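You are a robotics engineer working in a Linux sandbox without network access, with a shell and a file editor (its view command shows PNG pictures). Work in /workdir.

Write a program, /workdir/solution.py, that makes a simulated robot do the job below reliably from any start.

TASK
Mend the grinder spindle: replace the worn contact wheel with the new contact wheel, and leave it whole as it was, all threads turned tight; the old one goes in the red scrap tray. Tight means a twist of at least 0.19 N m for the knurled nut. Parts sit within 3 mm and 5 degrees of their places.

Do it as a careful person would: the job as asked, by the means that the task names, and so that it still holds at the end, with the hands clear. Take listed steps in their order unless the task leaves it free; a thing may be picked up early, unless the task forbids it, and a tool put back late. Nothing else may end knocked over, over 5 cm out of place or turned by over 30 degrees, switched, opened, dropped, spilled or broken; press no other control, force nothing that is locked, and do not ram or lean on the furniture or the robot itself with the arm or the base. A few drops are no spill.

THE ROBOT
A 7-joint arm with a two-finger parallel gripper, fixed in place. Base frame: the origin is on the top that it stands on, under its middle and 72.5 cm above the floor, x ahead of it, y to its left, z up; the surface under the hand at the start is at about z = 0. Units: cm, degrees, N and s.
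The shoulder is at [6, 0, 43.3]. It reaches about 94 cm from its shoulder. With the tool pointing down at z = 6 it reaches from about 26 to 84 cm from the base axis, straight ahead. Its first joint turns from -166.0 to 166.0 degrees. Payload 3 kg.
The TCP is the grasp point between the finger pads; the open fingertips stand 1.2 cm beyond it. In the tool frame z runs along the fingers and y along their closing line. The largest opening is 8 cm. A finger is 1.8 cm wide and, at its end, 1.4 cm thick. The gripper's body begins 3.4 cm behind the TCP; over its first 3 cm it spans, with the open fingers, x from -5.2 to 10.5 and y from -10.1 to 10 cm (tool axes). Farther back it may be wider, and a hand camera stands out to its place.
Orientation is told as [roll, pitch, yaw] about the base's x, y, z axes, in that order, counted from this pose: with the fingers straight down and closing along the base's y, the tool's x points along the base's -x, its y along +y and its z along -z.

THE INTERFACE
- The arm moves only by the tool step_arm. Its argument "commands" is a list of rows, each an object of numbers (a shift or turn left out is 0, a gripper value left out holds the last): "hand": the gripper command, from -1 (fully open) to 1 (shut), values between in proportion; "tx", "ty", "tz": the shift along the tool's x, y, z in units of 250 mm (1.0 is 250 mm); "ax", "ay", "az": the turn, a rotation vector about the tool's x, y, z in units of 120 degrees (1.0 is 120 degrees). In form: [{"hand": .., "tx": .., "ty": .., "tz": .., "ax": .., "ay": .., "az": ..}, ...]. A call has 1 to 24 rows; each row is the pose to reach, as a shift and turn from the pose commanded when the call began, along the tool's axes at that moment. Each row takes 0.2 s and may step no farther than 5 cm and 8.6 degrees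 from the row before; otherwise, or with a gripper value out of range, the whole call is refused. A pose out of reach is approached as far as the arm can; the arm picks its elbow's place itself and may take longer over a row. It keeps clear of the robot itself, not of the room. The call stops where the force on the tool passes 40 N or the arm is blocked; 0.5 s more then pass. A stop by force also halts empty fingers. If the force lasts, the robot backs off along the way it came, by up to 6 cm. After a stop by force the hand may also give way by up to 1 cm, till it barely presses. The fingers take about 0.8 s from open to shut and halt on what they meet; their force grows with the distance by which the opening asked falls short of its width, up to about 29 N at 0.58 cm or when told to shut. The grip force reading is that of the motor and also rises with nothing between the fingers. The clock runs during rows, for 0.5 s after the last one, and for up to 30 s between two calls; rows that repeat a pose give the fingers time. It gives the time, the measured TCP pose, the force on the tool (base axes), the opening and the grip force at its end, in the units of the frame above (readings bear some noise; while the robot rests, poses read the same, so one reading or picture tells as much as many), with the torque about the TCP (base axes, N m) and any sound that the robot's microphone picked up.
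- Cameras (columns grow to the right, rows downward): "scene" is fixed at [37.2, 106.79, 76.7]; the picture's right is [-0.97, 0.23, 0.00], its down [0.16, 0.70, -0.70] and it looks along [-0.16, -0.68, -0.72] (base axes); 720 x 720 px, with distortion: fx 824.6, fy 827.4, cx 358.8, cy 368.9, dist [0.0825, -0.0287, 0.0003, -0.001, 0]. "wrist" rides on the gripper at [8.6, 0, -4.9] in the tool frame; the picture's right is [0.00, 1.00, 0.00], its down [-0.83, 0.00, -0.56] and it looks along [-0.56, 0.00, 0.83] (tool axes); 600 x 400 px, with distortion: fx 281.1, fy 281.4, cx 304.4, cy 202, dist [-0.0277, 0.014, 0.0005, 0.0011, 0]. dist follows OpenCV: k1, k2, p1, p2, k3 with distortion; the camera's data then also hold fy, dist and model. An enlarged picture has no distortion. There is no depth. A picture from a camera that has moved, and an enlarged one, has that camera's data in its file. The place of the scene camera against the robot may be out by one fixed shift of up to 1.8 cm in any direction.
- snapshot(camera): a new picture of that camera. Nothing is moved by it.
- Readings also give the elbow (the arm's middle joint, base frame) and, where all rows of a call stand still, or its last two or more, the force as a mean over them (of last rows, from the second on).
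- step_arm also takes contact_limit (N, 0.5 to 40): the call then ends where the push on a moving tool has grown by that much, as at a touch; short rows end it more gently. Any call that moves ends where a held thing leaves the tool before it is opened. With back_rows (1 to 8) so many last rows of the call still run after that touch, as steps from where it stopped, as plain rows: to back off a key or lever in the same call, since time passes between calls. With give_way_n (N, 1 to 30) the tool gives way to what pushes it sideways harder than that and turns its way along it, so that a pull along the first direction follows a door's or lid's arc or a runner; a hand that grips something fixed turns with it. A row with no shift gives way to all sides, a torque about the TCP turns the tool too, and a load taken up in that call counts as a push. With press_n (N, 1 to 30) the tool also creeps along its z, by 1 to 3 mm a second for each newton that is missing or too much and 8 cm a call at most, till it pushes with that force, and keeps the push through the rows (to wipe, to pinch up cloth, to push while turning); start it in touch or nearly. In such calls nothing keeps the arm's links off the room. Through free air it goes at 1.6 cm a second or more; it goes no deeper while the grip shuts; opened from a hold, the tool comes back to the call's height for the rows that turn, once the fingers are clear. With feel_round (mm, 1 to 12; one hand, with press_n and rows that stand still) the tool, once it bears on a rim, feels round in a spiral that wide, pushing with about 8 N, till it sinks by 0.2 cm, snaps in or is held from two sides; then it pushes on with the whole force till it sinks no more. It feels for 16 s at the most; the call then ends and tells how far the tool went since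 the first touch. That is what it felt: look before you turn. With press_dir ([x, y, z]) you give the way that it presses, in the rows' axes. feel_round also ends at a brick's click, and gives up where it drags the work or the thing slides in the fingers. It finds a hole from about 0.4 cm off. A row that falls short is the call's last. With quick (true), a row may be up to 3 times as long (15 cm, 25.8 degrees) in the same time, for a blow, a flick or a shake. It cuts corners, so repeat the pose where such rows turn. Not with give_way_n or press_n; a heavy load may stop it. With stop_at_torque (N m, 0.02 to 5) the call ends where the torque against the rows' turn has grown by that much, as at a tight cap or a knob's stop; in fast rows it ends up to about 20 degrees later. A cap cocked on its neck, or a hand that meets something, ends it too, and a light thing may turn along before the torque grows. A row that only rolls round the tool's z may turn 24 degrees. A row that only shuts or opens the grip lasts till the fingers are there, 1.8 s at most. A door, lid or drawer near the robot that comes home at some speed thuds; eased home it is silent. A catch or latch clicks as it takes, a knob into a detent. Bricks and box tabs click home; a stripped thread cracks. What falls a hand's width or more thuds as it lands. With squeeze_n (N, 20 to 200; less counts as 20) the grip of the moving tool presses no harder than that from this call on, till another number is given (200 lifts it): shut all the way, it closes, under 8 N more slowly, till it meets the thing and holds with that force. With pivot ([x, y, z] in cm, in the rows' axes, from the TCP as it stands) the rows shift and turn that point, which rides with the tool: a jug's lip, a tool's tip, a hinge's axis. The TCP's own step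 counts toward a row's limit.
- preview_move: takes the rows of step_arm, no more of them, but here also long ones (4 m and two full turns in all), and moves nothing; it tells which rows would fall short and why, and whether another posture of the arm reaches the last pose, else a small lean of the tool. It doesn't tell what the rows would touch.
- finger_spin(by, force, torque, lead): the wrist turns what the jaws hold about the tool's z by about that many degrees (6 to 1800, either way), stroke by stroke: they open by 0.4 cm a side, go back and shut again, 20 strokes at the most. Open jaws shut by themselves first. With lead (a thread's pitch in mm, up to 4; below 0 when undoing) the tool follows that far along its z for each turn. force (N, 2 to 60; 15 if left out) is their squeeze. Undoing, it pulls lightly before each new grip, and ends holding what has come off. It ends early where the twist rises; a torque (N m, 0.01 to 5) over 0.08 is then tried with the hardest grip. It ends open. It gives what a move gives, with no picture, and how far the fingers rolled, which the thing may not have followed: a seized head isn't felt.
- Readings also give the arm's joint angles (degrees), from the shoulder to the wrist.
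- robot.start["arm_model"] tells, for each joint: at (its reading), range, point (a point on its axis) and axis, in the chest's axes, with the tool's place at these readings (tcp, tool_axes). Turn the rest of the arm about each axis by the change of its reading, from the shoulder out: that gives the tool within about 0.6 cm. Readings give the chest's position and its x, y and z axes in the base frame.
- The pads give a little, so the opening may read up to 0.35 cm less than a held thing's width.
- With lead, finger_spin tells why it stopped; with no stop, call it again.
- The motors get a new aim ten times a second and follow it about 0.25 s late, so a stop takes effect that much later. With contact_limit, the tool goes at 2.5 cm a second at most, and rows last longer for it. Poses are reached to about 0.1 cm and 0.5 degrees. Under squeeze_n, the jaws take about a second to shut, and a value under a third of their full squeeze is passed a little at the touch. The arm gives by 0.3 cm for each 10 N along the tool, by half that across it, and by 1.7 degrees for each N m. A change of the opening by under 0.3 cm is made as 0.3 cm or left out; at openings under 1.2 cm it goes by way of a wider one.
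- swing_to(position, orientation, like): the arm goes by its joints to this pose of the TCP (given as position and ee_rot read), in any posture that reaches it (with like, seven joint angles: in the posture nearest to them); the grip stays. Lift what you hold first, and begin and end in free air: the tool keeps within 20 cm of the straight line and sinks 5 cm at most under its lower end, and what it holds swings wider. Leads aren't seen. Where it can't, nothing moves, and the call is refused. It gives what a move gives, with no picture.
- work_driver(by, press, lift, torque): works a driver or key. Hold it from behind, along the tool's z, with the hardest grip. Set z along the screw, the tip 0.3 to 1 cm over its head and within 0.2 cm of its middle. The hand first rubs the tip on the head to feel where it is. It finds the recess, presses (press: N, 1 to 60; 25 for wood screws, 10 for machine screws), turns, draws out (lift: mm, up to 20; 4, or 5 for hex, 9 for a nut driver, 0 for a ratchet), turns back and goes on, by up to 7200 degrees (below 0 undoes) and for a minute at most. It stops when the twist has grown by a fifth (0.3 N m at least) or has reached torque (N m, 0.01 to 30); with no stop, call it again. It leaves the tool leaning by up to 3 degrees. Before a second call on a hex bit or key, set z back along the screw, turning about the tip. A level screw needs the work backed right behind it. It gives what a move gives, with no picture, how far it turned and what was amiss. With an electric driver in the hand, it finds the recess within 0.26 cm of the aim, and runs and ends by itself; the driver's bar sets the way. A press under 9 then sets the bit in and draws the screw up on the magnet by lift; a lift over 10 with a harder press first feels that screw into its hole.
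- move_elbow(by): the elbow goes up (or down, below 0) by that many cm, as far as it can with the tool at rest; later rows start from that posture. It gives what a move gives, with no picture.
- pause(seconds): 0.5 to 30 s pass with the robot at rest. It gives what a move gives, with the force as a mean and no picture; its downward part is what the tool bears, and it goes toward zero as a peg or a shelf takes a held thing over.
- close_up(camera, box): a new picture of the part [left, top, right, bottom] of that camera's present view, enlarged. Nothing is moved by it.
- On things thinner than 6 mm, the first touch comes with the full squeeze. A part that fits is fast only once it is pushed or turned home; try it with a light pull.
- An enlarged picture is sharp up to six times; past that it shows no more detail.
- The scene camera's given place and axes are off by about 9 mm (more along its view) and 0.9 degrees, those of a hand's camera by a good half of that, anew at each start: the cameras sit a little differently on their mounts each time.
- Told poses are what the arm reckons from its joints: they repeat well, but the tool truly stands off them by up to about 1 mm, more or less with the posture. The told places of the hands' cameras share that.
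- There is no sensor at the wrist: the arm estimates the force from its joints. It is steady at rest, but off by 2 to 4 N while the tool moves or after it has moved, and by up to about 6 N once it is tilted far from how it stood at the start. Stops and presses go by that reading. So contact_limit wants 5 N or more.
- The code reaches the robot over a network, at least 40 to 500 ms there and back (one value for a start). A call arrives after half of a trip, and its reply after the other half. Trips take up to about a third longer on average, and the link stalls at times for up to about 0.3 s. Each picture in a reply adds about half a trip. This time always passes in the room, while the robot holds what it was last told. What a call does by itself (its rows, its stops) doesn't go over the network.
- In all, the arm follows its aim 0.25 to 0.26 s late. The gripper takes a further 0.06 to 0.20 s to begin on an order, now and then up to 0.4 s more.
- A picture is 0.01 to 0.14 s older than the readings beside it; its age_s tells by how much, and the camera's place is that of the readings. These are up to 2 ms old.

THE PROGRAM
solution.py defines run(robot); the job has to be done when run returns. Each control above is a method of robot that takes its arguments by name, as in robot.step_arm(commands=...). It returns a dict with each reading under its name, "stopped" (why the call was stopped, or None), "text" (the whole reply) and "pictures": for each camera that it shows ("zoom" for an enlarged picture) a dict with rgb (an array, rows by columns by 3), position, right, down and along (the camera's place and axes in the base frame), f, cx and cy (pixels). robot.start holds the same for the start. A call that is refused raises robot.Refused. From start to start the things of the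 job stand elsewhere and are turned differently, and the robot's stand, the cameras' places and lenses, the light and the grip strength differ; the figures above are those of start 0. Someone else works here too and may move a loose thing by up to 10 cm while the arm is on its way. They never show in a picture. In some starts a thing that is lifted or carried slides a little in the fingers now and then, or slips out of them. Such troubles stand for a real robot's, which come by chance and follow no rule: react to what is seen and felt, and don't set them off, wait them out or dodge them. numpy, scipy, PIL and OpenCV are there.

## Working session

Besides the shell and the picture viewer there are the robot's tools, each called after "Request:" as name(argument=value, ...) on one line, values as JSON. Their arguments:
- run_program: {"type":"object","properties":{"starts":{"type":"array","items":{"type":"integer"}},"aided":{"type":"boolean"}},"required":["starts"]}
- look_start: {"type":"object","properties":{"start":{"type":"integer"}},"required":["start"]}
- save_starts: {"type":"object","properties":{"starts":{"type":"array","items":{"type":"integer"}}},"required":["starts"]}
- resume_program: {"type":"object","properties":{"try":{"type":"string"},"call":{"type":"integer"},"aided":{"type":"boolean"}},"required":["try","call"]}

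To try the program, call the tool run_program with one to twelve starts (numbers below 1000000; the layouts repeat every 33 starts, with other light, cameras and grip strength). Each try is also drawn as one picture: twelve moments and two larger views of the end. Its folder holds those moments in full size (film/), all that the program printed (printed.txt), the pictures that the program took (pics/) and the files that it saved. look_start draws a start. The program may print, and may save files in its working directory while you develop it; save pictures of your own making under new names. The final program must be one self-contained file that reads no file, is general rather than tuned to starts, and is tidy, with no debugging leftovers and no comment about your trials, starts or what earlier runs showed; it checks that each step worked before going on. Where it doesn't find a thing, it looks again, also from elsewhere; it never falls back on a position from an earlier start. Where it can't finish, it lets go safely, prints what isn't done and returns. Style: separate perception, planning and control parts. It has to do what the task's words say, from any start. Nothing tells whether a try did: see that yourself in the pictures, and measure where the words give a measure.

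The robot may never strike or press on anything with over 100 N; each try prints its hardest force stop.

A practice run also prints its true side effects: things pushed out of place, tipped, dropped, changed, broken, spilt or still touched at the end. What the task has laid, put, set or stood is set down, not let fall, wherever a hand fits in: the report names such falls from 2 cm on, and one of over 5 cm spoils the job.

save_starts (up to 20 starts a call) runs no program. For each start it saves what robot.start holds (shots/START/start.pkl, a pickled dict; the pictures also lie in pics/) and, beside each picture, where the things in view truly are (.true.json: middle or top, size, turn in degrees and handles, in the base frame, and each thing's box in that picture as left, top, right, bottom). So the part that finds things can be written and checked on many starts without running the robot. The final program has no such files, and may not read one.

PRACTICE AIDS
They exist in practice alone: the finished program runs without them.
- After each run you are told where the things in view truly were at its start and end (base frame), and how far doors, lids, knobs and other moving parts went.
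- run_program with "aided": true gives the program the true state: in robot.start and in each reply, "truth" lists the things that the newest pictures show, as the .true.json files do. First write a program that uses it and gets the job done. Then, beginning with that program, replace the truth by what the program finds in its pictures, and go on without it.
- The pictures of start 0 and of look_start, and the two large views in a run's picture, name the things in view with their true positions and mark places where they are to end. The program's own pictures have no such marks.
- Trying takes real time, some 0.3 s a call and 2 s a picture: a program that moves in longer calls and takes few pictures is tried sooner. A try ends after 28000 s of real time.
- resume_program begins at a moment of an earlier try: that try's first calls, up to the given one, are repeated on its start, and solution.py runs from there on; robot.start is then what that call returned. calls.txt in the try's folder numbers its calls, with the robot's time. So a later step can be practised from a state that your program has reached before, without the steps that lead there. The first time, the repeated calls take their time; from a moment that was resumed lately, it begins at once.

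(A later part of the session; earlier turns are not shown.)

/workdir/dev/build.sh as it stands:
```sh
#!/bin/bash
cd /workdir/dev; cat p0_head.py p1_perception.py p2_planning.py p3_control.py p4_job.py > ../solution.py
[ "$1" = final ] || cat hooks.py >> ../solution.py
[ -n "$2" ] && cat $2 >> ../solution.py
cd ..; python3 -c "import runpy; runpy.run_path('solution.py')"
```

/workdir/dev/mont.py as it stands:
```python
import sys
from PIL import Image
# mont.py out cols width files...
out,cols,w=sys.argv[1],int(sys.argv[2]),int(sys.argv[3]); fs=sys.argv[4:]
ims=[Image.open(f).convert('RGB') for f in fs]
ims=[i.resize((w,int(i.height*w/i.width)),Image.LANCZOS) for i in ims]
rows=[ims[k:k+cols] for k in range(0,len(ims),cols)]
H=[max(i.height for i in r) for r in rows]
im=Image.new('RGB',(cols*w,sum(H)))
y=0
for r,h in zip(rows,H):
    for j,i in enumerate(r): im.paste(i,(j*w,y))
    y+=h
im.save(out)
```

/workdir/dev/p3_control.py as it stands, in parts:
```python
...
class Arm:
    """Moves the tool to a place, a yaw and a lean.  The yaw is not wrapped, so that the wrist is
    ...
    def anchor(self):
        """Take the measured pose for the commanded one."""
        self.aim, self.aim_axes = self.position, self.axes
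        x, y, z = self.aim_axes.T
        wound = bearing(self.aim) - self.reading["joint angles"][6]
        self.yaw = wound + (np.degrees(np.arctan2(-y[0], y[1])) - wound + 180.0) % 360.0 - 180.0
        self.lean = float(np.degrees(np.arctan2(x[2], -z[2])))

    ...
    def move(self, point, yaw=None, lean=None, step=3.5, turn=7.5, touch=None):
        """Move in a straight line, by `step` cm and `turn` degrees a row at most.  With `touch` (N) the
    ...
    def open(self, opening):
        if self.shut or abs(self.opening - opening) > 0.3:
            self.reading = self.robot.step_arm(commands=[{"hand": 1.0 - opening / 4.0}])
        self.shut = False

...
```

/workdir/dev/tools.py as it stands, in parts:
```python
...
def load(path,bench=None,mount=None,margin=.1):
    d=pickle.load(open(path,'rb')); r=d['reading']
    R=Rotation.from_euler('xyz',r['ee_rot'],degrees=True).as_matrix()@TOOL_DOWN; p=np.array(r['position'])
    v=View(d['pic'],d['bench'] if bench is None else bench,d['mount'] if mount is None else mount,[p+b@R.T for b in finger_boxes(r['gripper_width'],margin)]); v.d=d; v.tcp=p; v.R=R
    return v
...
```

```bash
cd /workdir && cat dev/p4_job.py dev/hooks.py dev/tools.py
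```

```text
# ======================================================================================
# The job
# ======================================================================================

def opening_for(part):
    return min(part.width + 2.2, 7.8)


class Job:
    def __init__(self, robot):
        self.arm = Arm(robot)
        self.eyes = Eyes(robot, self.arm)
        self.fitted = list(STACK)       # the parts that are on the spindle
        self.places = {}                # where each loose thing was last seen
        self.spindle = self.bench = None

    # ---- finding things ----

    def look_out(self, xy):
        """The hand camera's wide view from high above a place."""
        reach = np.clip(np.linalg.norm(xy - SHOULDER[:2]), 34.0, 56.0)
        self.arm.rise(LOOKOUT_HEIGHT)
        begin = bearing(self.arm.aim)
        for yaw in np.linspace(begin, bearing(xy), int(abs(bearing(xy) - begin) / 50) + 2)[1:]:
            self.arm.go([*SHOULDER[:2] + reach * heading(yaw), LOOKOUT_HEIGHT], yaw, 30.0)
        view = self.eyes.wide()
        if self.bench:
            self.bench.add_view(view)
        return view

    def find_spindle(self):
        shape = spindle_with(STACK)
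        for turn in (0, 45, -45, 90, -90):
            guess, score = search(self.eyes.scene(), shape, SHOULDER[:2], 70)
            if score < 0.3 or turn:
                guess = SHOULDER[:2] + 45.0 * heading(turn)
            view = self.look_out(guess)
            xy, score = search(view, shape, guess, 30)
            if score > 0.35:
                return xy, view
            self.eyes.bench = None
        raise Trouble("the spindle is nowhere to be seen")

    def survey(self):
        """Find the spindle, learn the hand camera's mount from views of it, and map the bench."""
        self.arm.open(8.0)
        xy, overview = self.find_spindle()
        shape, yaw = spindle_with(STACK), bearing(xy)
        wide, views, poses = [overview], [], []
        for turn, lean, height in ((0, 45, 19.0), (130, 0, 18.5), (-60, 0, 18.5), (0, 0, 18.5)):
            self.arm.travel([*xy, height], yaw + turn, lean)
            view = self.eyes.close([*xy, 0.0], shape, spare=0.5)
            pose, quality = fit_shape(view, shape, [*search(view, shape, xy, 3)[0], 0, 0, 0], UPRIGHT, reach=0.5)
            wide.append(self.eyes.wide())
            if quality > 0.3:
                views.append(view)
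                poses.append(pose)
        if len(views) < 3:
            raise Setback("the spindle could not be measured")
        mount, foot, agreement = calibrate(views, shape, poses)
        if agreement < 0.35:
            raise Setback("the views of the spindle do not agree")
        self.eyes.mount, self.eyes.margin, self.spindle = mount, 0.1, foot[:2]
        self.bench = Bench(self.spindle)
        for view in wide:
            view.set_mount(mount)
            self.bench.add_view(view)
        self.seek("tray", TRAY, wide)
        self.seek(NEW_WHEEL.name, NEW_WHEEL.shape, wide)

    def remember(self, name, xy, shape):
        self.places[name] = xy
        self.bench.note(name, xy, shape)

    def seek(self, name, shape, views=()):
        """Look for a loose thing: in the views given, then from above where it was, then all around."""
        around = self.places.get(name, self.spindle)
        half = 22 if name in self.places else 45
        lookouts = [around] + [around + 20.0 * heading(bearing(around) + turn) for turn in (90, -90, 0, 180)]
        for lookout in [None] * bool(views) + lookouts:
            looks = views if lookout is None else [self.look_out(lookout)]
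            xy, score = max((search(view, shape, around, half) for view in looks), key=lambda found: found[1])
            if score > 0.55:
                self.remember(name, xy, shape)
                return xy
        raise Trouble(f"the {name} is nowhere to be seen")

    def measure(self, part, xy):
        """The exact place of a part that stands on the bench near there, or None."""
        view = self.eyes.close([*xy, 0.0], part.shape, spare=1.5)
        xy, score = search(view, part.shape, xy, 2.5)
        if score < 0.4:
            return None
        pose, quality = fit_shape(view, part.shape, [*xy, 0, 0, 0], UPRIGHT * [[1], [1], [0.02]])
        return pose[:2] if quality > 0.5 else None

    def height_on_spindle(self, part, expected):
        """With the hand above the spindle: the height of the part's foot on it, or None."""
        shape = Shape(part.shape.rings + SHAFT.raised(-expected).rings, part.shape.edges, part.shape.marks)
        view = self.eyes.close([*self.spindle, expected], part.shape, spare=1.2)
        fits = [fit_shape(view, shape, [*self.spindle, expected + rise, 0, 0], UPRIGHT * [[0.05], [0.05], [1]])
                for rise in (0.0, 0.5, 1.0, -0.5)]
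        pose, quality = max(fits, key=lambda fit: fit[1])
        colour = colour_scores(view, [mark for mark in part.shape.marks if mark[3] > 0], pose[None, :3])[0]
        if quality < 0.4 or colour < 0.4 or np.linalg.norm(pose[:2] - self.spindle) > 0.3:
            return None
        return pose[2]

    def held_pose(self, part):
        """Where the held part's foot is from the TCP, and by how many degrees it has rocked."""
        view = self.eyes.close(self.arm.position - [0, 0, part.grip], part.shape)
        pose, quality = fit_held(view, part, self.arm.position, self.arm.yaw)
        if quality < 0.4:
            raise Setback(f"the {part.name} does not sit in the fingers as it should")
        return pose[:3] - self.arm.position, float(np.degrees(pose[3:] @ heading(self.arm.yaw + 90)))

    # ---- handling ----

    def choose_yaw(self, part, tcp, ignore):
        for yaw in self.bench.yaws(np.array(tcp), part.lean, opening_for(part), [part.name, *ignore])[:12]:
            if self.arm.reaches(tcp, yaw, part.lean):
                return yaw
        raise Trouble(f"the hand finds no room for the {part.name}")

    def hover(self, part):
        """Bring the hand above the spindle, turned as it is for that part."""
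        yaw = self.choose_yaw(part, [*self.spindle, part.seat + part.grip], ["spindle"])
        self.arm.travel([*self.spindle, CARRY_HEIGHT], yaw, part.lean)

    def reach_for(self, part, foot):
        """Lower the open fingers around a part."""
        arm = self.arm
        arm.open(opening_for(part))
        arm.go([*foot[:2], min(arm.aim[2], foot[2] + part.shape.height + 2.5)], step=2.0)
        arm.go([*foot[:2], foot[2] + part.grip], step=0.4, touch=8.0)

    def grasp(self, part, foot):
        self.reach_for(part, foot)
        self.arm.close()
        if abs(self.arm.opening - part.width + 0.1) > 0.35:
            self.arm.open(opening_for(part))
            raise Setback(f"the fingers missed the {part.name}")

    def let_go(self, part):
        self.arm.open(opening_for(part))
        self.arm.rise(self.arm.aim[2] + 2.0, step=1.0)
        self.arm.rise()

    def undo_nut(self, height):
        """Spin the nut off its thread; it stays in the fingers."""
        self.grasp(NUT, [*self.spindle, height - 0.15])
        for _ in range(8):
            if "come off" in self.arm.spin(-1440) and self.arm.holding:
                return
        raise Setback("the nut does not come off")

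    def take_off(self, part):
        self.hover(part)
        height = self.height_on_spindle(part, part.seat)
        if height is None:
            self.fitted.remove(part)
            raise Setback(f"the {part.name} is not on the spindle")
        if part is NUT and height < THREAD_START + 0.2:
            self.undo_nut(height)
        else:
            self.grasp(part, [*self.spindle, height if abs(height - part.seat) > 0.25 else part.seat])
        self.arm.rise(STUD_TOP + part.grip + 0.5, step=0.5, touch=18.0)
        self.arm.rise(step=1.5)
        self.fitted.remove(part)

    def pick_up(self, part):
        """Take a part from the bench, wherever it has got to."""
        xy = self.places[part.name]
        for _ in range(5):
            yaw = self.choose_yaw(part, [*xy, part.grip], [])
            self.arm.open(8.0)
            self.arm.travel([*xy, part.grip + part.shape.radius + 3.0], yaw, part.lean)
            seen = self.measure(part, xy)
            if seen is None:
                xy = self.seek(part.name, part.shape, [self.eyes.wide()])
                continue
            moved, xy = np.linalg.norm(seen - xy), seen
            self.remember(part.name, xy, part.shape)
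            if moved < 1.5:
                break
        else:
            raise Trouble(f"the {part.name} does not stand where it can be gripped")
        self.arm.settle([*xy, self.arm.aim[2]], yaw, part.lean)
        self.grasp(part, [*xy, 0.0])
        self.bench.forget(part.name)
        clear = clear_of_stand(xy, part.shape.radius)
        if np.linalg.norm(clear - xy) > 0.1:
            self.arm.rise(part.grip + 1.0, step=0.5)
            self.arm.go([*clear, self.arm.aim[2]], step=1.0)

    def set_down(self, part, floor):
        """Lower the held part onto what is below it and let go.  Gives the place of its foot."""
        arm = self.arm
        offset, rock = self.held_pose(part)
        level = floor - offset[2]
        sag = part.shape.radius * abs(np.sin(np.radians(rock)))
        arm.go([*arm.aim[:2], min(arm.aim[2], level + sag + (3.5 if floor else 1.0))], step=2.0)
        arm.move([*arm.aim[:2], max(level - 0.15, floor + 1.3)], step=0.25, touch=6.0)
        if arm.position[2] > level + sag + 0.6:
            raise Setback(f"something is in the way of the {part.name}")
        xy = arm.position[:2] + offset[:2]
        self.let_go(part)
        return xy

    def is_bare(self, xy, radius):
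        view = self.eyes.wide()
        self.bench.add_view(view)
        pixels = view.project(np.vstack([circle(r, 0.0, 24) for r in np.linspace(0.5, radius, 6)]) + [*xy, 0.0])[None]
        seen = view.sample(view.open, pixels) > 0.99
        return (view.sample(view.colour("bench"), pixels)[seen] < 0.3).sum() <= 2

    def park(self, part):
        """Leave the held part on a bare place of the bench."""
        taken = []
        for xy in self.bench.parking_places(part, opening_for(part)):
            if any(np.linalg.norm(xy - other) < 6.0 for other in taken):
                continue
            yaw = self.choose_yaw(part, [*xy, part.grip], [])
            self.arm.travel([*xy, part.grip + 7.0], yaw, part.lean)
            self.remember(part.name, self.set_down(part, 0.0), part.shape)
            return
        raise Trouble(f"there is no room on the bench for the {part.name}")

    def scrap(self, part):
        """Lay the held wheel in the tray."""
        xy = self.places["tray"]
        yaw = self.choose_yaw(part, [*xy, TRAY_FLOOR + part.grip], ["tray"])
        self.arm.travel([*xy, 10.0], yaw, part.lean)
        self.places[part.name] = self.set_down(part, TRAY_FLOOR)

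    def put_on(self, part):
        """Slide the held part down the spindle, as far as it goes."""
        arm = self.arm
        self.hover(part)
        offset, rock = self.held_pose(part)
        if abs(rock) > 4.0:
            raise Setback(f"the {part.name} has rocked in the fingers")
        over = self.spindle - offset[:2]
        arm.settle([*over, STUD_TOP + 0.6 - offset[2]], arm.yaw, arm.lean)
        rest = THREAD_START if part is NUT else part.seat
        arm.move([*over, rest + 0.6 - offset[2]], step=0.35, touch=9.0)
        if arm.position[2] + offset[2] < rest + 0.8:
            arm.move([*over, rest - 0.25 - offset[2]], step=0.15, touch=7.0)
        if not arm.holding or arm.position[2] + offset[2] > rest + 0.25:
            raise Setback(f"the {part.name} did not go down the spindle")
        self.fitted.append(part)
        if part is NUT:
            self.run_nut_down()
        self.let_go(part)

    def run_nut_down(self):
        for _ in range(5):
            if "torque asked" in self.arm.spin(1080, NUT_TORQUE):
                return

    # ---- the steps ----

    def remove(self, part, dispose):
        self.take_off(part)
        dispose(part)

    def install(self, part):
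        self.pick_up(part)
        self.put_on(part)
        self.hover(part)
        height = self.height_on_spindle(part, part.seat)
        if height is None or abs(height - part.seat) > 0.25:
            raise Setback(f"the {part.name} is not seated")

    def mend(self):
        self.survey()
        for part in (CAP, NUT, SLEEVE, FLANGE):
            self.remove(part, self.park)
        self.remove(WORN_WHEEL, self.scrap)
        for part in (NEW_WHEEL, FLANGE, SLEEVE, NUT, CAP):
            self.install(part)
        self.arm.rise(25.0)


def run(robot):
    Job(robot).mend()


# ---------------- practice-only logging ----------------
import pickle as _pk, functools as _ft, time as _time
np.set_printoptions(precision=2, suppress=True, linewidth=200)
_S = {'n': 0, 'truth': None, 'job': None}
def _fmt(v):
    if isinstance(v, (Part,)): return v.name
    if isinstance(v, (Shape, View, Job, Arm, Eyes)) or callable(v): return '.'
    if isinstance(v, (tuple, list)): return '(' + ','.join(_fmt(x) for x in v) + ')'
    if isinstance(v, (float, np.floating)): return f'{v:.2f}'
    return str(v)
def _trace(cls, name, truth=False):
    f = getattr(cls, name)
    @_ft.wraps(f)
    def g(self, *a, **k):
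        arm = _S['job'].arm
        try:
            r = f(self, *a, **k)
        except Exception as e:
            print(f"{arm.reading['clock']:6.1f} {name}{_fmt(a)} !! {e}"); raise
        t = ''
        if truth and _S['truth'] and a and isinstance(a[0], Part):
            x = [x for x in _S['truth'] if x['name'] == a[0].name]
            if x: t = f" TRUE {x[0]['centre'][:2]} z{x[0]['foot_top_z'][0]} tilt {x[0]['tilt']}"
        print(f"{arm.reading['clock']:6.1f} {name}{_fmt(a)} -> {_fmt(r)} @{arm.position} w{arm.opening} q{_S.get('q', 0):.2f}{t}")
        return r
    setattr(cls, name, g)
_init = Job.__init__
def _new_init(self, robot):
    class R:
        def __getattr__(s, k):
            v = getattr(robot, k)
            if k in ('start', 'Refused'): return v
            def call(**kw):
                r = v(**kw)
                if r.get('truth'): _S['truth'] = r['truth']
                extra = [l for l in r['text'].split('\n') if l.startswith(('sound', 'heard', 'microphone')) or 'thud' in l or 'crack' in l or 'click' in l]
                if r.get('stopped') or extra or k == 'finger_spin':
                    print(f"   [{k} {r.get('clock')} {r.get('position')} F{r.get('contact_force')} w{r.get('gripper_width')} roll {r.get('fingers rolled')} {(r.get('stopped') or '')[:70]} {extra or ''}]")
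                return r
            return call
    _S['job'] = self
    _init(self, R())
Job.__init__ = _new_init
_hv = Eyes.hand_view
def _new_hv(self, picture):
    _S['n'] += 1
    _pk.dump(dict(pic=picture, reading={k: v for k, v in self.arm.reading.items() if k != 'pictures'}, truth=_S['truth'], mount=self.mount, bench=self.bench,
                  yaw=self.arm.yaw), open(f"v{_S['n']:03d}.pkl", 'wb'))
    return _hv(self, picture)
Eyes.hand_view = _new_hv
_fs = fit_shape
def fit_shape(*a, **k):
    r = _fs(*a, **k)
    if _S.get('qn') != _S['n']: _S['q'] = 0; _S['qn'] = _S['n']
    _S['q'] = max(_S['q'], r[1]); return r
_cal = calibrate
def calibrate(views, shape, poses):
    r = _cal(views, shape, poses); print('calib rot', np.degrees(r[0][:3]), 'shift', r[0][3:], 'foot', r[1], 'agree', round(r[2], 2), 'n', len(views)); return r
for _n in ('measure', 'height_on_spindle', 'held_pose'): _trace(Job, _n, True)
for _n in ('seek', 'choose_yaw', 'grasp', 'set_down', 'put_on', 'find_spindle'): _trace(Job, _n)
import pickle,glob,json,sys
for f in ('p0_head','p1_perception','p2_planning'): exec(open(f'/workdir/dev/{f}.py').read())
np.set_printoptions(precision=3,suppress=True,linewidth=200)
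def load(path,bench=None,mount=None,margin=.1):
    d=pickle.load(open(path,'rb')); r=d['reading']
    R=Rotation.from_euler('xyz',r['ee_rot'],degrees=True).as_matrix()@TOOL_DOWN; p=np.array(r['position'])
    v=View(d['pic'],d['bench'] if bench is None else bench,d['mount'] if mount is None else mount,[p+b@R.T for b in finger_boxes(r['gripper_width'],margin)]); v.d=d; v.tcp=p; v.R=R
    return v
def draw(view,shape=None,pose=None,k=2):
    im=cv2.resize(np.clip((view.picture['rgb']/255.)**.7*255*(0.7+0.3*view.open[...,None]),0,255).astype('uint8'),None,fx=k,fy=k,interpolation=cv2.INTER_CUBIC)
    if shape:
        p,_=visible_edges(view,shape,np.array(pose))
        if len(p):
            for u in view.project(posed(p,np.array(pose))): cv2.circle(im,(int((u[0]+.5)*k),int((u[1]+.5)*k)),2,(0,255,0),-1)
    return im
def sheet(ims,cols,path='/tmp/a.png',w=600):
    ims=[cv2.resize(i,(w,w*2//3),interpolation=cv2.INTER_AREA) for i in ims]
    while len(ims)%cols: ims.append(ims[0]*0)
    cv2.imwrite(path,np.vstack([np.hstack(ims[k:k+cols]) for k in range(0,len(ims),cols)])[...,::-1])
```

Request:
run_program(starts=[1], aided=true)

```text
start 1: the program crashed; ended at 353 s after 118 calls; force stops 0; side effects: none; picture: runs/015_start1/film.png
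truly, at the start (base frame, cm): new contact wheel middle [3.4, 36.9, 2.0], turned -129.0 degrees; clamp flange middle [20.4, 43.3, 8.0], turned -135.0 degrees; spacer sleeve middle [20.4, 43.3, 9.3], turned -135.0 degrees; knurled nut middle [20.4, 43.3, 10.9], turned -135.0 degrees; thread cap middle [20.4, 43.3, 13.1], turned -135.0 degrees; worn contact wheel middle [20.4, 43.3, 5.4], turned -135.0 degrees; red scrap tray top [43.7, 62.4, 0.4], turned -135.0 degrees; leaflet middle [35.2, 19.9, 13.3], turned -126.0 degrees
truly, at the end (base frame, cm): new contact wheel middle [3.4, 36.9, 2.0], turned -129.0 degrees; clamp flange middle [-11.7, 27.3, 0.6], turned -133.0 degrees; spacer sleeve middle [14.4, 59.2, 0.7], turned -135.0 degrees; knurled nut middle [-1.7, 51.2, 0.8], turned -87.0 degrees; thread cap middle [6.3, 55.3, 1.0], turned -107.0 degrees; worn contact wheel middle [20.4, 43.3, 5.4], turned -134.0 degrees; red scrap tray top [43.7, 62.4, 0.4], turned -135.0 degrees; leaflet middle [35.2, 19.9, 13.3], turned -126.0 degrees; red scrap tray middle [43.7, 62.4, 1.5], turned -135.0 degrees
  8.42] w3.11 q0.91 TRUE [14.4, 59.2] z7.0 tilt 0
 310.3 set_down(spacer sleeve,0.00) -> [14.36 59.18] @[14.35 59.3  17.76] w5.43 q0.91
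 310.3 choose_yaw(clamp flange,(20.35,43.28,9.02),(spindle)) -> 71.66 @[14.35 59.3  17.76] w5.43 q0.91
 312.9 height_on_spindle(clamp flange,7.40) -> 7.39 @[20.36 43.28 17.77] w5.43 q0.94 TRUE [20.4, 43.3] z7.4 tilt 0
 319.5 grasp(clamp flange,(20.35,43.28,7.40)) -> None @[20.39 43.26  9.07] w5.1 q0.94
 324.2 choose_yaw(clamp flange,(-11.65,27.28,1.62),()) -> 72.91 @[20.38 43.27 17.76] w5.1 q0.94
 331.2 held_pose(clamp flange) -> ([-0.01  0.02 -1.66],-0.30) @[-11.69  27.28   8.59] w5.1 q0.97 TRUE [-11.7, 27.3] z6.9 tilt 0
   [step_arm 335.1 [-11.69, 27.26, 1.67] F[0.9, -0.4, 1.8] w5.1 roll None stopped in row 5: the force on the tool changed by as much as was aske ]
 339.8 set_down(clamp flange,0.00) -> [-11.7   27.28] @[-11.7   27.24  17.78] w7.39 q0.97
 339.8 choose_yaw(worn contact wheel,(20.35,43.28,6.70),(spindle)) -> 71.66 @[-11.7   27.24  17.78] w7.39 q0.97
 343.2 height_on_spindle(worn contact wheel,3.40) -> 3.31 @[20.35 43.22 17.78] w7.39 q0.98 TRUE [20.4, 43.3] z3.4 tilt 0
 350.4 grasp(worn contact wheel,(20.35,43.28,3.40)) -> None @[20.33 43.24  6.68] w4.17 q0.98
   [step_arm 353.1 [20.32, 43.24, 11.97] F[0.7, -0.9, 2.2] w1.51 roll None stopped in row 11: the held thing left the tool; the commanded pose is ]
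Traceback (most recent call last):
  File "solution.py", line 911, in run
    Job(robot).mend()
    ~~~~~~~~~~~~~~~^^
  File "solution.py", line 904, in mend
    self.remove(WORN_WHEEL, self.scrap)
    ~~~~~~~~~~~^^^^^^^^^^^^^^^^^^^^^^^^
  File "solution.py", line 889, in remove
    self.take_off(part)
    ~~~~~~~~~~~~~^^^^^^
  File "solution.py", line 792, in take_off
    self.arm.rise(STUD_TOP + part.grip + 0.5, step=0.5, touch=18.0)
    ~~~~~~~~~~~~~^^^^^^^^^^^^^^^^^^^^^^^^^^^^^^^^^^^^^^^^^^^^^^^^^^
  File "solution.py", line 590, in rise
    self.go([*self.aim[:2], height], **how)
    ~~~~~~~^^^^^^^^^^^^^^^^^^^^^^^^^^^^^^^^
  File "solution.py", line 572, in go
    raise Setback(f"the arm did not get there ({self.reading['stopped'] or 'out of reach'})")
<run_path>.Setback: the arm did not get there (stopped in row 11: the held thing left the tool; the commanded pose is now the measured one)
```

```bash
cd /workdir && cat runs/015_start1/printed.txt | cut -c1-250; tail -12 runs/015_start1/calls.txt | cut -c1-300
```

```text
   4.8 find_spindle() -> ([20.54 43.19],.) @[19.86 41.55 34.03] w8.01 q0.00
calib rot [ 0.32 -0.17  0.  ] shift [0.24 0.08 0.16] foot [20.35 43.28 -0.07] agree 0.92 n 4
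  28.3 seek(tray,.,(.,.,.,.,.)) -> [44.74 58.52] @[20.5  43.18 18.54] w8.01 q0.94
  28.3 seek(new contact wheel,.,(.,.,.,.,.)) -> [ 3.36 36.93] @[20.5  43.18 18.54] w8.01 q0.94
  28.3 choose_yaw(thread cap,(20.35,43.28,13.50),(spindle)) -> 71.66 @[20.5  43.18 18.54] w8.01 q0.94
  31.6 height_on_spindle(thread cap,12.10) -> 12.06 @[20.3  43.27 17.82] w8.01 q0.98 TRUE [20.4, 43.3] z12.1 tilt 0
  37.5 grasp(thread cap,(20.35,43.28,12.10)) -> None @[20.36 43.26 13.56] w2.32 q0.98
   [step_arm 38.7 [20.32, 43.27, 14.95] F[1.3, -0.2, 0.3] w2.32 roll None  ['heard: pop']]
  40.2 choose_yaw(thread cap,(6.35,55.28,1.40),()) -> 99.64 @[20.3  43.23 17.81] w2.32 q0.98
  45.6 held_pose(thread cap) -> ([-0.02  0.02 -1.53],-0.02) @[ 6.36 55.31  8.41] w2.32 q0.95 TRUE [6.4, 55.3] z6.9 tilt 0
  53.7 set_down(thread cap,0.00) -> [ 6.31 55.34] @[ 6.36 55.2  17.79] w4.62 q0.95
  53.7 choose_yaw(knurled nut,(20.35,43.28,11.48),(spindle)) -> 71.66 @[ 6.36 55.2  17.79] w4.62 q0.95
  58.6 height_on_spindle(knurled nut,10.08) -> 10.03 @[20.44 43.2  17.85] w4.62 q1.00 TRUE [20.4, 43.3] z10.1 tilt 0
  65.2 grasp(knurled nut,(20.35,43.28,9.88)) -> None @[20.37 43.29 11.28] w4.17 q1.00
   [finger_spin 134.5 [20.35, 43.3, 11.73] F[-0.1, -1.5, 1.2] w6.36 roll -960.0  ]
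   [finger_spin 197.5 [20.39, 43.28, 11.96] F[0.2, 0.0, -0.5] w6.16 roll -720.0  ]
   [finger_spin 258.7 [20.39, 43.28, 12.77] F[1.2, -0.1, -2.7] w4.06 roll -720.0 it has come off its thread and is still held ]
 261.8 choose_yaw(knurled nut,(-1.65,51.28,1.40),()) -> 138.49 @[20.44 43.27 17.86] w4.03 q1.00
 271.7 held_pose(knurled nut) -> ([-0.06  0.04 -1.12],-0.35) @[-1.66 51.25  8.45] w4.03 q0.90 TRUE [-1.7, 51.2] z7.3 tilt 1
 279.8 set_down(knurled nut,0.00) -> [-1.74 51.26] @[-1.7  51.17 17.85] w6.44 q0.90
 279.8 choose_yaw(spacer sleeve,(20.35,43.28,10.00),(spindle)) -> 71.66 @[-1.7  51.17 17.85] w6.44 q0.90
 285.3 height_on_spindle(spacer sleeve,8.60) -> 8.60 @[20.3  43.27 17.78] w6.44 q0.99 TRUE [20.4, 43.3] z8.6 tilt 0
 292.1 grasp(spacer sleeve,(20.35,43.28,8.60)) -> None @[20.37 43.4  10.03] w3.11 q0.99
 296.2 choose_yaw(spacer sleeve,(14.35,59.28,1.40),()) -> 71.98 @[20.35 43.28 17.78] w3.11 q0.99
 302.3 held_pose(spacer sleeve) -> ([-0.02 -0.09 -1.44],0.20) @[14.39 59.28  8.42] w3.11 q0.91 TRUE [14.4, 59.2] z7.0 tilt 0
 310.3 set_down(spacer sleeve,0.00) -> [14.36 59.18] @[14.35 59.3  17.76] w5.43 q0.91
 310.3 choose_yaw(clamp flange,(20.35,43.28,9.02),(spindle)) -> 71.66 @[14.35 59.3  17.76] w5.43 q0.91
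 312.9 height_on_spindle(clamp flange,7.40) -> 7.39 @[20.36 43.28 17.77] w5.43 q0.94 TRUE [20.4, 43.3] z7.4 tilt 0
 319.5 grasp(clamp flange,(20.35,43.28,7.40)) -> None @[20.39 43.26  9.07] w5.1 q0.94
 324.2 choose_yaw(clamp flange,(-11.65,27.28,1.62),()) -> 72.91 @[20.38 43.27 17.76] w5.1 q0.94
 331.2 held_pose(clamp flange) -> ([-0.01  0.02 -1.66],-0.30) @[-11.69  27.28   8.59] w5.1 q0.97 TRUE [-11.7, 27.3] z6.9 tilt 0
   [step_arm 335.1 [-11.69, 27.26, 1.67] F[0.9, -0.4, 1.8] w5.1 roll None stopped in row 5: the force on the tool changed by as much as was aske ]
 339.8 set_down(clamp flange,0.00) -> [-11.7   27.28] @[-11.7   27.24  17.78] w7.39 q0.97
 339.8 choose_yaw(worn contact wheel,(20.35,43.28,6.70),(spindle)) -> 71.66 @[-11.7   27.24  17.78] w7.39 q0.97
 343.2 height_on_spindle(worn contact wheel,3.40) -> 3.31 @[20.35 43.22 17.78] w7.39 q0.98 TRUE [20.4, 43.3] z3.4 tilt 0
 350.4 grasp(worn contact wheel,(20.35,43.28,3.40)) -> None @[20.33 43.24  6.68] w4.17 q0.98
   [step_arm 353.1 [20.32, 43.24, 11.97] F[0.7, -0.9, 2.2] w1.51 roll None stopped in row 11: the held thing left the tool; the commanded pose is ]
Traceback (most recent call last):
  File "solution.py", line 911, in run
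    Job(robot).mend()
    ~~~~~~~~~~~~~~~^^
  File "solution.py", line 904, in mend
    self.remove(WORN_WHEEL, self.scrap)
    ~~~~~~~~~~~^^^^^^^^^^^^^^^^^^^^^^^^
  File "solution.py", line 889, in remove
    self.take_off(part)
    ~~~~~~~~~~~~~^^^^^^
  File "solution.py", line 792, in take_off
    self.arm.rise(STUD_TOP + part.grip + 0.5, step=0.5, touch=18.0)
    ~~~~~~~~~~~~~^^^^^^^^^^^^^^^^^^^^^^^^^^^^^^^^^^^^^^^^^^^^^^^^^^
  File "solution.py", line 590, in rise
    self.go([*self.aim[:2], height], **how)
    ~~~~~~~^^^^^^^^^^^^^^^^^^^^^^^^^^^^^^^^
  File "solution.py", line 572, in go
    raise Setback(f"the arm did not get there ({self.reading['stopped'] or 'out of reach'})")
<run_path>.Setback: the arm did not get there (stopped in row 11: the held thing left the tool; the commanded pose is now the measured one)
107 335.1 s step_arm
108 336.1 s step_arm
109 337.8 s step_arm
110 339.8 s step_arm
111 339.9 s preview_move
112 343.2 s step_arm
113 343.3 s close_up
114 344.6 s step_arm
115 346.4 s step_arm
116 348.9 s step_arm
117 350.4 s step_arm
118 353.1 s step_arm
```

View /workdir/runs/015_start1/film.png

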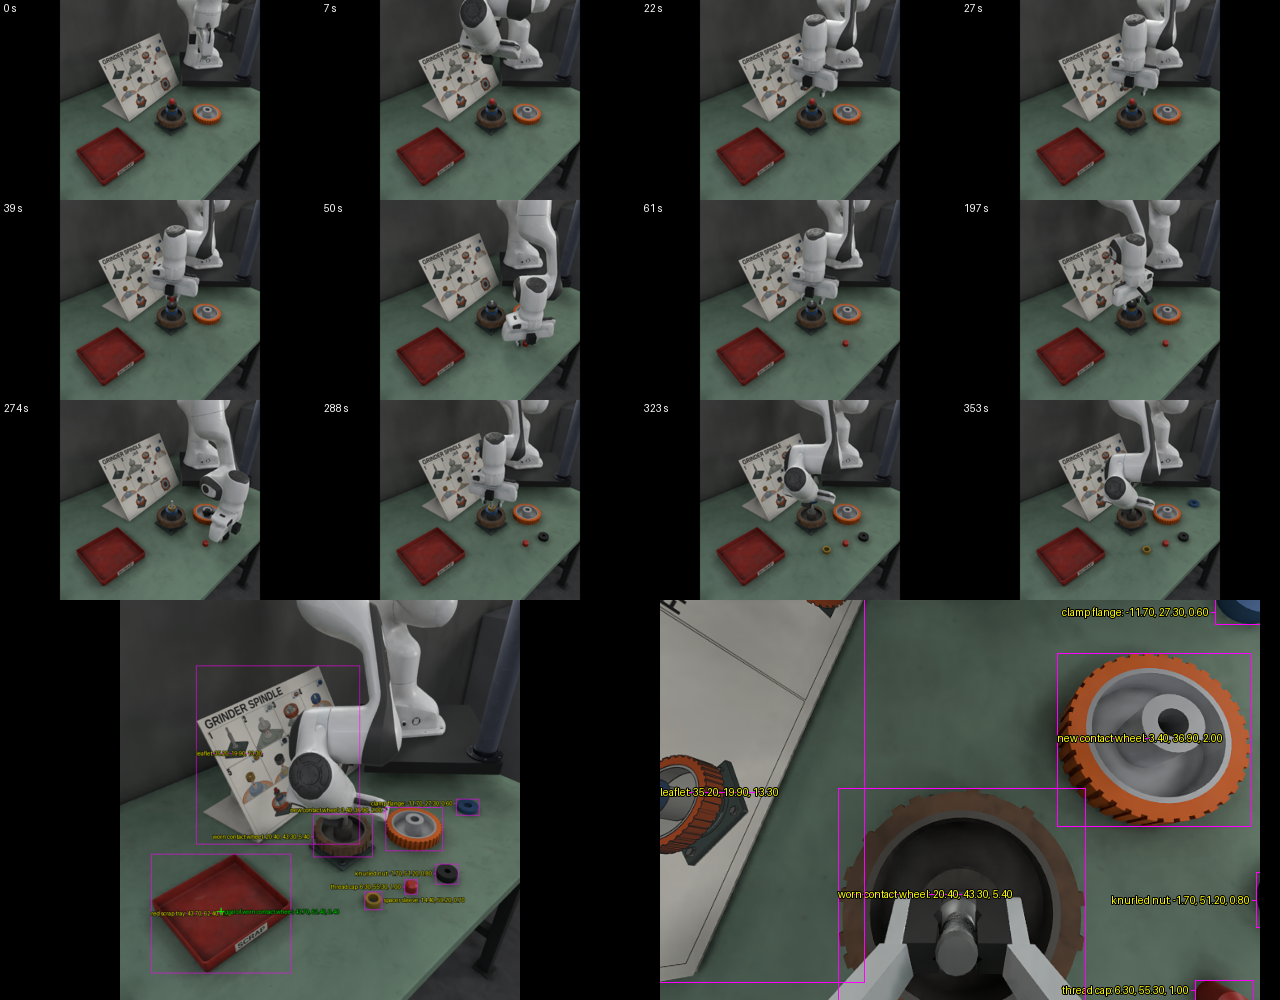

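```bash
cd /workdir && cat > dev/x.py <<'EOF'
def run(robot):
    r = robot.pause(seconds=0.5)
    arm = Arm(robot); arm.reading = r; arm.anchor(); arm.shut = True
    print(arm.position, arm.yaw, arm.lean, r['contact_force'], r['grip_force'])
    x, y, z = arm.aim
    for k in range(1, 20):
        ok = arm.move([x, y, z + 0.5 * k], step=0.5)
        r = arm.reading
        t = [q for q in (r.get('truth') or []) if 'worn' in q['name']]
        print(k, ok, r['position'], r['ee_rot'], r['contact_force'], r['wrist_torque'], r['gripper_width'], r['grip_force'], r['stopped'])
        if k % 2 == 0 or not ok:
            s = robot.snapshot(camera='wrist')
            print('     ', [(q['centre'], q['tilt']) for q in s['truth'] if 'worn' in q['name']])
        if not ok: break
EOF
dev/build.sh final x.py
```

```text
(no output)
```

Request:
resume_program(try="015_start1", call=117, aided=true)

```text
start 1: the program ran to its end; ended at 360 s after 15 calls; force stops 0; side effects: none; picture: runs/016_start1/film.png
truly, at the start (base frame, cm): new contact wheel middle [3.4, 36.9, 2.0], turned -129.0 degrees; clamp flange middle [20.4, 43.3, 8.0], turned -135.0 degrees; spacer sleeve middle [20.4, 43.3, 9.3], turned -135.0 degrees; knurled nut middle [20.4, 43.3, 10.9], turned -135.0 degrees; thread cap middle [20.4, 43.3, 13.1], turned -135.0 degrees; worn contact wheel middle [20.4, 43.3, 5.4], turned -135.0 degrees; red scrap tray top [43.7, 62.4, 0.4], turned -135.0 degrees; leaflet middle [35.2, 19.9, 13.3], turned -126.0 degrees
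truly, at the end (base frame, cm): new contact wheel middle [3.4, 36.9, 2.0], turned -129.0 degrees; clamp flange middle [-11.7, 27.3, 0.6], turned -133.0 degrees; spacer sleeve middle [14.4, 59.2, 0.7], turned -135.0 degrees; knurled nut middle [-1.7, 51.2, 0.8], turned -87.0 degrees; thread cap middle [6.3, 55.3, 1.0], turned -107.0 degrees; worn contact wheel middle [20.4, 43.3, 5.4], turned -135.0 degrees; red scrap tray top [43.7, 62.4, 0.4], turned -135.0 degrees; leaflet middle [35.2, 19.9, 13.3], turned -126.0 degrees; red scrap tray middle [43.7, 62.4, 1.5], turned -135.0 degrees
[20.33 43.25  6.68] 71.47058719302979 44.90004363298773 [1.1, -0.3, 1.7] 35.6
1 True [20.33, 43.19, 7.07] [-0.1, 44.9, 71.4] [1.1, 1.2, -4.2] [0.15, 0.13, -0.09] 4.17 36.0 None
2 True [20.34, 43.2, 7.55] [-0.1, 44.9, 71.4] [1.1, 0.4, -2.9] [0.14, 0.13, -0.22] 4.17 35.6 None
      [([20.3, 43.2, 6.3], 0)]
3 True [20.35, 43.19, 8.08] [-0.1, 44.9, 71.4] [1.8, 1.4, -3.1] [0.19, 0.17, -0.18] 4.17 35.7 None
4 True [20.34, 43.19, 8.5] [-0.1, 44.9, 71.4] [0.1, 2.3, -4.5] [0.14, 0.05, -0.13] 4.17 35.7 None
      [([20.3, 43.2, 7.2], 0)]
5 True [20.37, 43.22, 9.09] [-0.1, 44.9, 71.4] [0.4, 1.2, -2.5] [0.1, -0.1, -0.04] 4.17 35.9 None
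6 True [20.35, 43.2, 9.57] [-0.1, 44.9, 71.4] [0.6, 1.2, -4.7] [0.1, -0.09, -0.09] 4.17 35.9 None
      [([20.3, 43.2, 8.3], 0)]
7 True [20.33, 43.2, 10.05] [-0.1, 44.9, 71.4] [0.8, 0.5, -3.6] [0.21, 0.04, -0.08] 4.17 36.3 None
8 True [20.35, 43.23, 10.73] [-0.1, 44.9, 71.4] [0.3, -0.5, 1.8] [0.18, -0.01, -0.17] 4.23 0.1 None
      [([20.4, 43.3, 5.4], 0)]
9 False [20.36, 43.21, 10.63] [-0.1, 44.9, 71.5] [0.7, 0.6, 2.0] [0.13, -0.01, -0.07] 1.96 35.9 stopped in row 1: the held thing left the tool; the commanded pose is now the measured one
      [([20.4, 43.3, 5.4], 0)]
```

```bash
cd /workdir; for r in 010 011 012 013 014; do echo == $r; grep -n -i -E "twist|torque asked|rolled" runs/${r}_start1/printed.txt | cut -c1-330 | tail -8; done; ls runs/012_start1 runs/013_start1 | head -80
```

```text
== 010
== 011
== 012
== 013
11:clock: 495.9 | position: [20.37, 43.32, 12.49] | ee_rot: [0.0, 0.4, -69.1] | contact_force: [0.8, -0.8, 1.3] | mean force: [0.78, -0.67, 1.22] | wrist_torque: [0.11, 0.01, 0.0] | gripper_width: 6.16 | grip_force: 0.0 | joint angles: [92.2, 25.4, -15.5, 142.3, 28.2, 14.5, 119.9] | fingers rolled: 1040.0 | strokes: 7
13:clock: 561.2 | position: [20.37, 43.36, 11.95] | ee_rot: [0.2, -0.5, -69.8] | contact_force: [0.0, -0.7, 0.5] | mean force: [-0.08, -0.56, 0.42] | wrist_torque: [0.12, 0.06, 0.08] | gripper_width: 6.16 | grip_force: 0.1 | joint angles: [94.9, 26.8, -17.6, 141.5, 29.8, 15.0, 119.9] | fingers rolled: 900.0 | strokes: 6
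15:clock: 597.8 | position: [20.34, 43.27, 11.92] | ee_rot: [-0.2, -0.3, 131.0] | contact_force: [0.1, -0.8, 1.5] | mean force: [0.1, -0.88, 1.5] | wrist_torque: [0.1, -0.05, 0.14] | gripper_width: 6.16 | grip_force: 0.0 | joint angles: [47.0, 27.1, 18.4, 141.5, -33.7, 14.7, -34.7] | fingers rolled: 209.0 | strokes: 4 | stopped:
== 014
14:0.2 | grip_force: 0.1 | joint angles: [55.4, 27.0, 11.6, 141.8, -24.5, 12.9, 19.9] | fingers rolled: 1.0 | strokes: 2 | stopped: the twist at the wrist rose to the torque asked for
16:0.3 | grip_force: 0.0 | joint angles: [55.5, 27.1, 11.7, 141.7, -24.1, 13.2, 20.5] | fingers rolled: 0.0 | strokes: 2 | stopped: the twist at the wrist rose to the torque asked for
18:0.4 | grip_force: 0.1 | joint angles: [56.0, 27.1, 11.3, 141.7, -23.4, 13.1, 22.3] | fingers rolled: 1.0 | strokes: 2 | stopped: the twist at the wrist rose to the torque asked for
20:0.5 3 | grip_force: 0.1 | joint angles: [75.4, 26.1, -2.6, 142.6, 6.9, 11.6, 89.7] | fingers rolled: 90.0 | strokes: 2
22:0.7 rip_force: 0.1 | joint angles: [91.9, 27.0, -14.9, 141.7, 28.2, 13.9, 104.8] | fingers rolled: 90.0 | strokes: 2
24:1.0 | grip_force: 0.0 | joint angles: [83.6, 25.8, -8.7, 142.4, 17.9, 12.8, 81.1] | fingers rolled: 90.0 | strokes: 2
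26:1.4  | grip_force: 0.1 | joint angles: [91.2, 26.6, -14.6, 141.7, 27.7, 14.4, 104.1] | fingers rolled: 90.0 | strokes: 2
runs/012_start1:
bare.png
calls.txt
film
film.png
pics
printed.txt
solution.py
v01_nuthand.pkl
v01_nuthand.png
v02_sleeve.pkl
v02_sleeve.png
v03_sleevehand.pkl
v03_sleevehand.png
v04_flange.pkl
v04_flange.png
v05_flangehand.pkl
v05_flangehand.png
v06_old.pkl
v06_old.png
v07_oldgrip.pkl
v07_oldgrip.png
v08_oldhand.pkl
v08_oldhand.png
v09_tray.pkl
v09_tray.png
v10_oldtray.pkl
v10_oldtray.png
v11_bare.pkl
v11_bare.png
v12_new.pkl
v12_new.png
v13_newgrip.pkl
v13_newgrip.png
v14_newhand.pkl
v14_newhand.png
v15_newon.pkl
v15_newon.png
v16_newdone.pkl
v16_newdone.png

runs/013_start1:
calls.txt
film
film.png
pics
printed.txt
solution.py
v01_flangetable.pkl
v01_flangetable.png
v02_flangehand.pkl
v02_flangehand.png
v03_flangeon.pkl
v03_flangeon.png
v04_sleevetable.pkl
v04_sleevetable.png
v05_sleevehand.pkl
v05_sleevehand.png
v06_sleeveon.pkl
v06_sleeveon.png
v07_nuttable.pkl
v07_nuttable.png
v08_nuthand.pkl
v08_nuthand.png
v09_nuton.pkl
v09_nuton.png
v10_nutspin.pkl
v10_nutspin.png
v11_nutspin.pkl
v11_nutspin.png
v12_nutspin.pkl
v12_nutspin.png
```

```bash
cd /workdir && python3 -c "
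import pickle
d=pickle.load(open('runs/015_start1/v001.pkl','rb'))
for t in d['truth']: print(t)
"; nproc; free -g
```

```text
{'name': 'new contact wheel', 'centre': [3.4, 36.9, 2.0], 'size': [13.0, 13.0, 4.0], 'yaw': -129.0, 'tilt': 0, 'foot_top_z': [0.0, 4.0]}
{'name': 'clamp flange', 'centre': [20.4, 43.3, 8.0], 'size': [5.2, 5.2, 1.2], 'yaw': -135.0, 'tilt': 0, 'foot_top_z': [7.4, 8.6]}
{'name': 'spacer sleeve', 'centre': [20.4, 43.3, 9.3], 'size': [3.2, 3.2, 1.4], 'yaw': -135.0, 'tilt': 0, 'foot_top_z': [8.6, 10.0]}
{'name': 'knurled nut', 'centre': [20.4, 43.3, 10.9], 'size': [4.2, 4.2, 1.6], 'yaw': -135.0, 'tilt': 0, 'foot_top_z': [10.1, 11.7]}
{'name': 'thread cap', 'centre': [20.4, 43.3, 13.1], 'size': [2.4, 2.4, 2.0], 'yaw': -135.0, 'tilt': 0, 'foot_top_z': [12.1, 14.1]}
{'name': 'worn contact wheel', 'centre': [20.4, 43.3, 5.4], 'size': [13.0, 13.0, 4.0], 'yaw': -135.0, 'tilt': 0, 'foot_top_z': [3.4, 7.4]}
{'name': 'red scrap tray', 'top': [43.7, 62.4, 0.4], 'size': [18.0, 18.0], 'yaw': -135.0}
{'name': 'leaflet', 'centre': [35.2, 19.9, 13.3], 'size': [42.0, 19.3, 26.5], 'yaw': -126.0, 'tilt': 0, 'foot_top_z': [0.0, 26.5]}
2
               total        used        free      shared  buff/cache   available
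Mem:               3           0           3           0           0           3
Swap:              0           0           0
```

```bash
cd /workdir && python3 dev/mont.py /tmp/a.png 2 600 runs/012_start1/v08_oldhand.png runs/012_start1/v09_tray.png runs/012_start1/v10_oldtray.png runs/012_start1/v11_bare.png; cat runs/014_start1/printed.txt | cut -c1-420 | sed -n 10,40p
```

```text
cap 13.2 630.2 [20.35, 43.31, 13.54] [0.0, -0.1, 71.3] F [0.0, -3.5, 9.8] w 2.32 36.4 
cap 13.1 631.0 [20.35, 43.26, 13.43] [-0.1, 0.0, 71.2] F [2.3, -5.9, 10.7] w 2.32 36.6 
   T ('thread cap', [20.4, 43.3, 13.1], 0, -135.0)
   T ('thread cap', [20.4, 43.3, 13.1], 0, -135.0)
0.2 | grip_force: 0.1 | joint angles: [55.4, 27.0, 11.6, 141.8, -24.5, 12.9, 19.9] | fingers rolled: 1.0 | strokes: 2 | stopped: the twist at the wrist rose to the torque asked for
   T ('knurled nut', [20.4, 43.3, 10.9], 0, -124.0)
0.3 | grip_force: 0.0 | joint angles: [55.5, 27.1, 11.7, 141.7, -24.1, 13.2, 20.5] | fingers rolled: 0.0 | strokes: 2 | stopped: the twist at the wrist rose to the torque asked for
   T ('knurled nut', [20.4, 43.3, 10.9], 0, -124.0)
0.4 | grip_force: 0.1 | joint angles: [56.0, 27.1, 11.3, 141.7, -23.4, 13.1, 22.3] | fingers rolled: 1.0 | strokes: 2 | stopped: the twist at the wrist rose to the torque asked for
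   T ('knurled nut', [20.4, 43.3, 10.9], 0, -124.0)
0.5 3 | grip_force: 0.1 | joint angles: [75.4, 26.1, -2.6, 142.6, 6.9, 11.6, 89.7] | fingers rolled: 90.0 | strokes: 2
   T ('knurled nut', [20.4, 43.3, 10.9], 0, -124.0)
0.7 rip_force: 0.1 | joint angles: [91.9, 27.0, -14.9, 141.7, 28.2, 13.9, 104.8] | fingers rolled: 90.0 | strokes: 2
   T ('knurled nut', [20.4, 43.3, 10.9], 0, -124.0)
1.0 | grip_force: 0.0 | joint angles: [83.6, 25.8, -8.7, 142.4, 17.9, 12.8, 81.1] | fingers rolled: 90.0 | strokes: 2
   T ('knurled nut', [20.4, 43.3, 10.9], 0, -124.0)
1.4  | grip_force: 0.1 | joint angles: [91.2, 26.6, -14.6, 141.7, 27.7, 14.4, 104.1] | fingers rolled: 90.0 | strokes: 2
   T ('knurled nut', [20.4, 43.3, 10.9], 0, -124.0)
```

View /tmp/a.png

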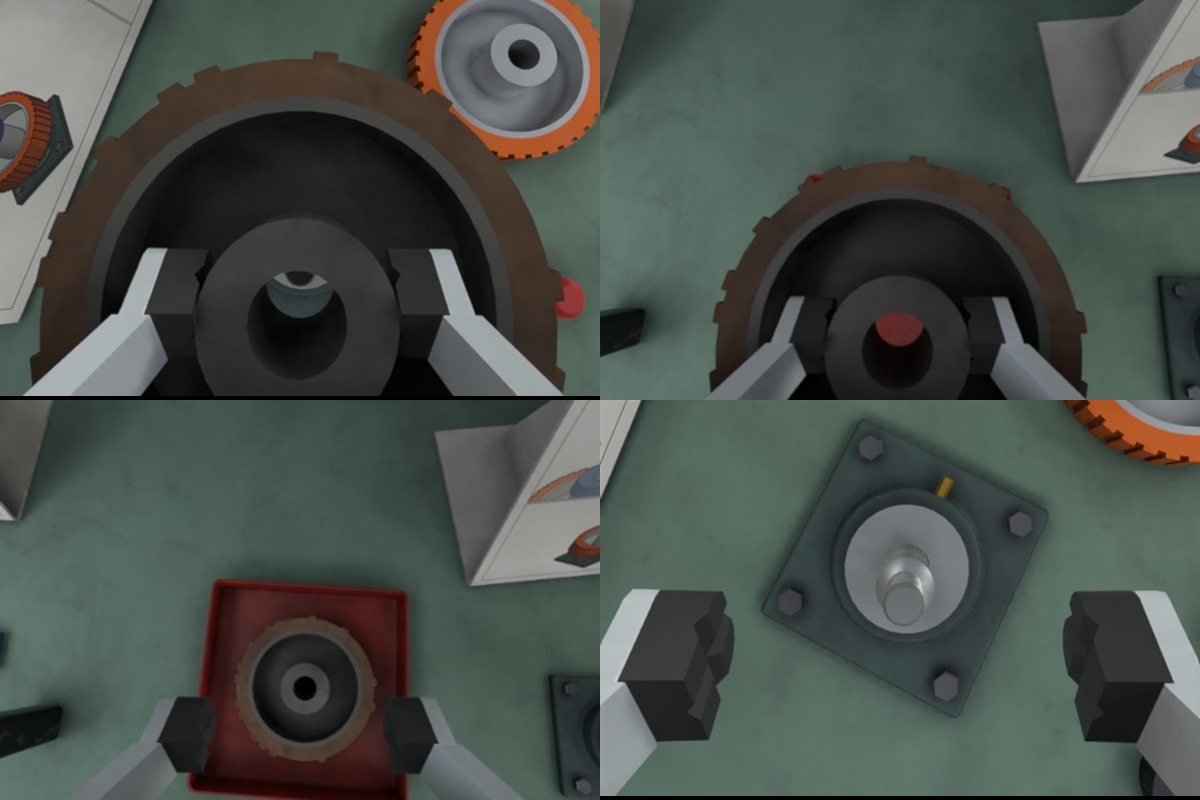

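```bash
cd /workdir && sed -n 1,13p runs/014_start1/printed.txt | cut -c1-300; grep -h -o -E "heard[^|]*" runs/0*/printed.txt | sort | uniq -c; python3 - <<'EOF'
import pickle
d=pickle.load(open('runs/015_start1/v010.pkl','rb'))
print(d['reading'].keys()); print(d['reading']['text'])
EOF
```

```text
131.6005235969148 -0.3000004569183583
   T ('thread cap', [20.3, 43.3, 15.6], 0, -135.0)
cap 14.3 623.8 [20.32, 43.3, 14.28] [0.1, 0.0, 71.3] F [0.0, -1.3, 1.5] w 2.32 36.3 
cap 14.0 625.2 [20.3, 43.29, 14.02] [0.1, 0.0, 71.3] F [0.1, -1.1, 1.5] w 2.32 36.0 
cap 13.8 626.0 [20.3, 43.3, 13.79] [0.1, 0.0, 71.3] F [0.3, -1.4, 1.2] w 2.32 36.0 
cap 13.6 626.9 [20.32, 43.26, 13.59] [0.1, 0.0, 71.3] F [1.2, -1.8, 1.3] w 2.32 36.1 
cap 13.5 627.7 [20.32, 43.27, 13.56] [0.1, 0.0, 71.3] F [0.8, -1.7, 2.9] w 2.32 35.7 
cap 13.4 628.5 [20.33, 43.28, 13.55] [0.1, 0.0, 71.3] F [0.5, -2.1, 4.3] w 2.32 36.4 
cap 13.3 629.4 [20.34, 43.29, 13.54] [0.1, 0.0, 71.3] F [0.3, -2.7, 6.9] w 2.32 35.5 
cap 13.2 630.2 [20.35, 43.31, 13.54] [0.0, -0.1, 71.3] F [0.0, -3.5, 9.8] w 2.32 36.4 
cap 13.1 631.0 [20.35, 43.26, 13.43] [-0.1, 0.0, 71.2] F [2.3, -5.9, 10.7] w 2.32 36.6 
   T ('thread cap', [20.4, 43.3, 13.1], 0, -135.0)
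   T ('thread cap', [20.4, 43.3, 13.1], 0, -135.0)
      1 heard: pop']]
dict_keys(['stopped', 'text', 'clock', 'position', 'ee_rot', 'contact_force', 'wrist_torque', 'gripper_width', 'grip_force', 'joint angles', 'elbow', "joints allow a turn about the tool's z of", 'chest position', 'chest axes', 'truth'])
clock: 31.6
position: [20.3, 43.27, 17.82]
ee_rot: [0.1, 0.0, 71.3]
contact_force: [-0.3, -1.6, 0.1]
wrist_torque: [0.38, -0.1, 0.05]
gripper_width: 8.01
grip_force: 0.0
joint angles: [74.6, 14.6, -2.6, 145.5, 2.3, 20.0, -1.3]
elbow: [10.59, 15.32, 71.83]
joints allow a turn about the tool's z of: [160.0, -250.0]
chest position: [-0.0, -0.01, 43.29]
chest axes: [[1.0, 0.0, 0.0], [0.0, 1.0, 0.0], [0.0, 0.0, 1.0]]
```

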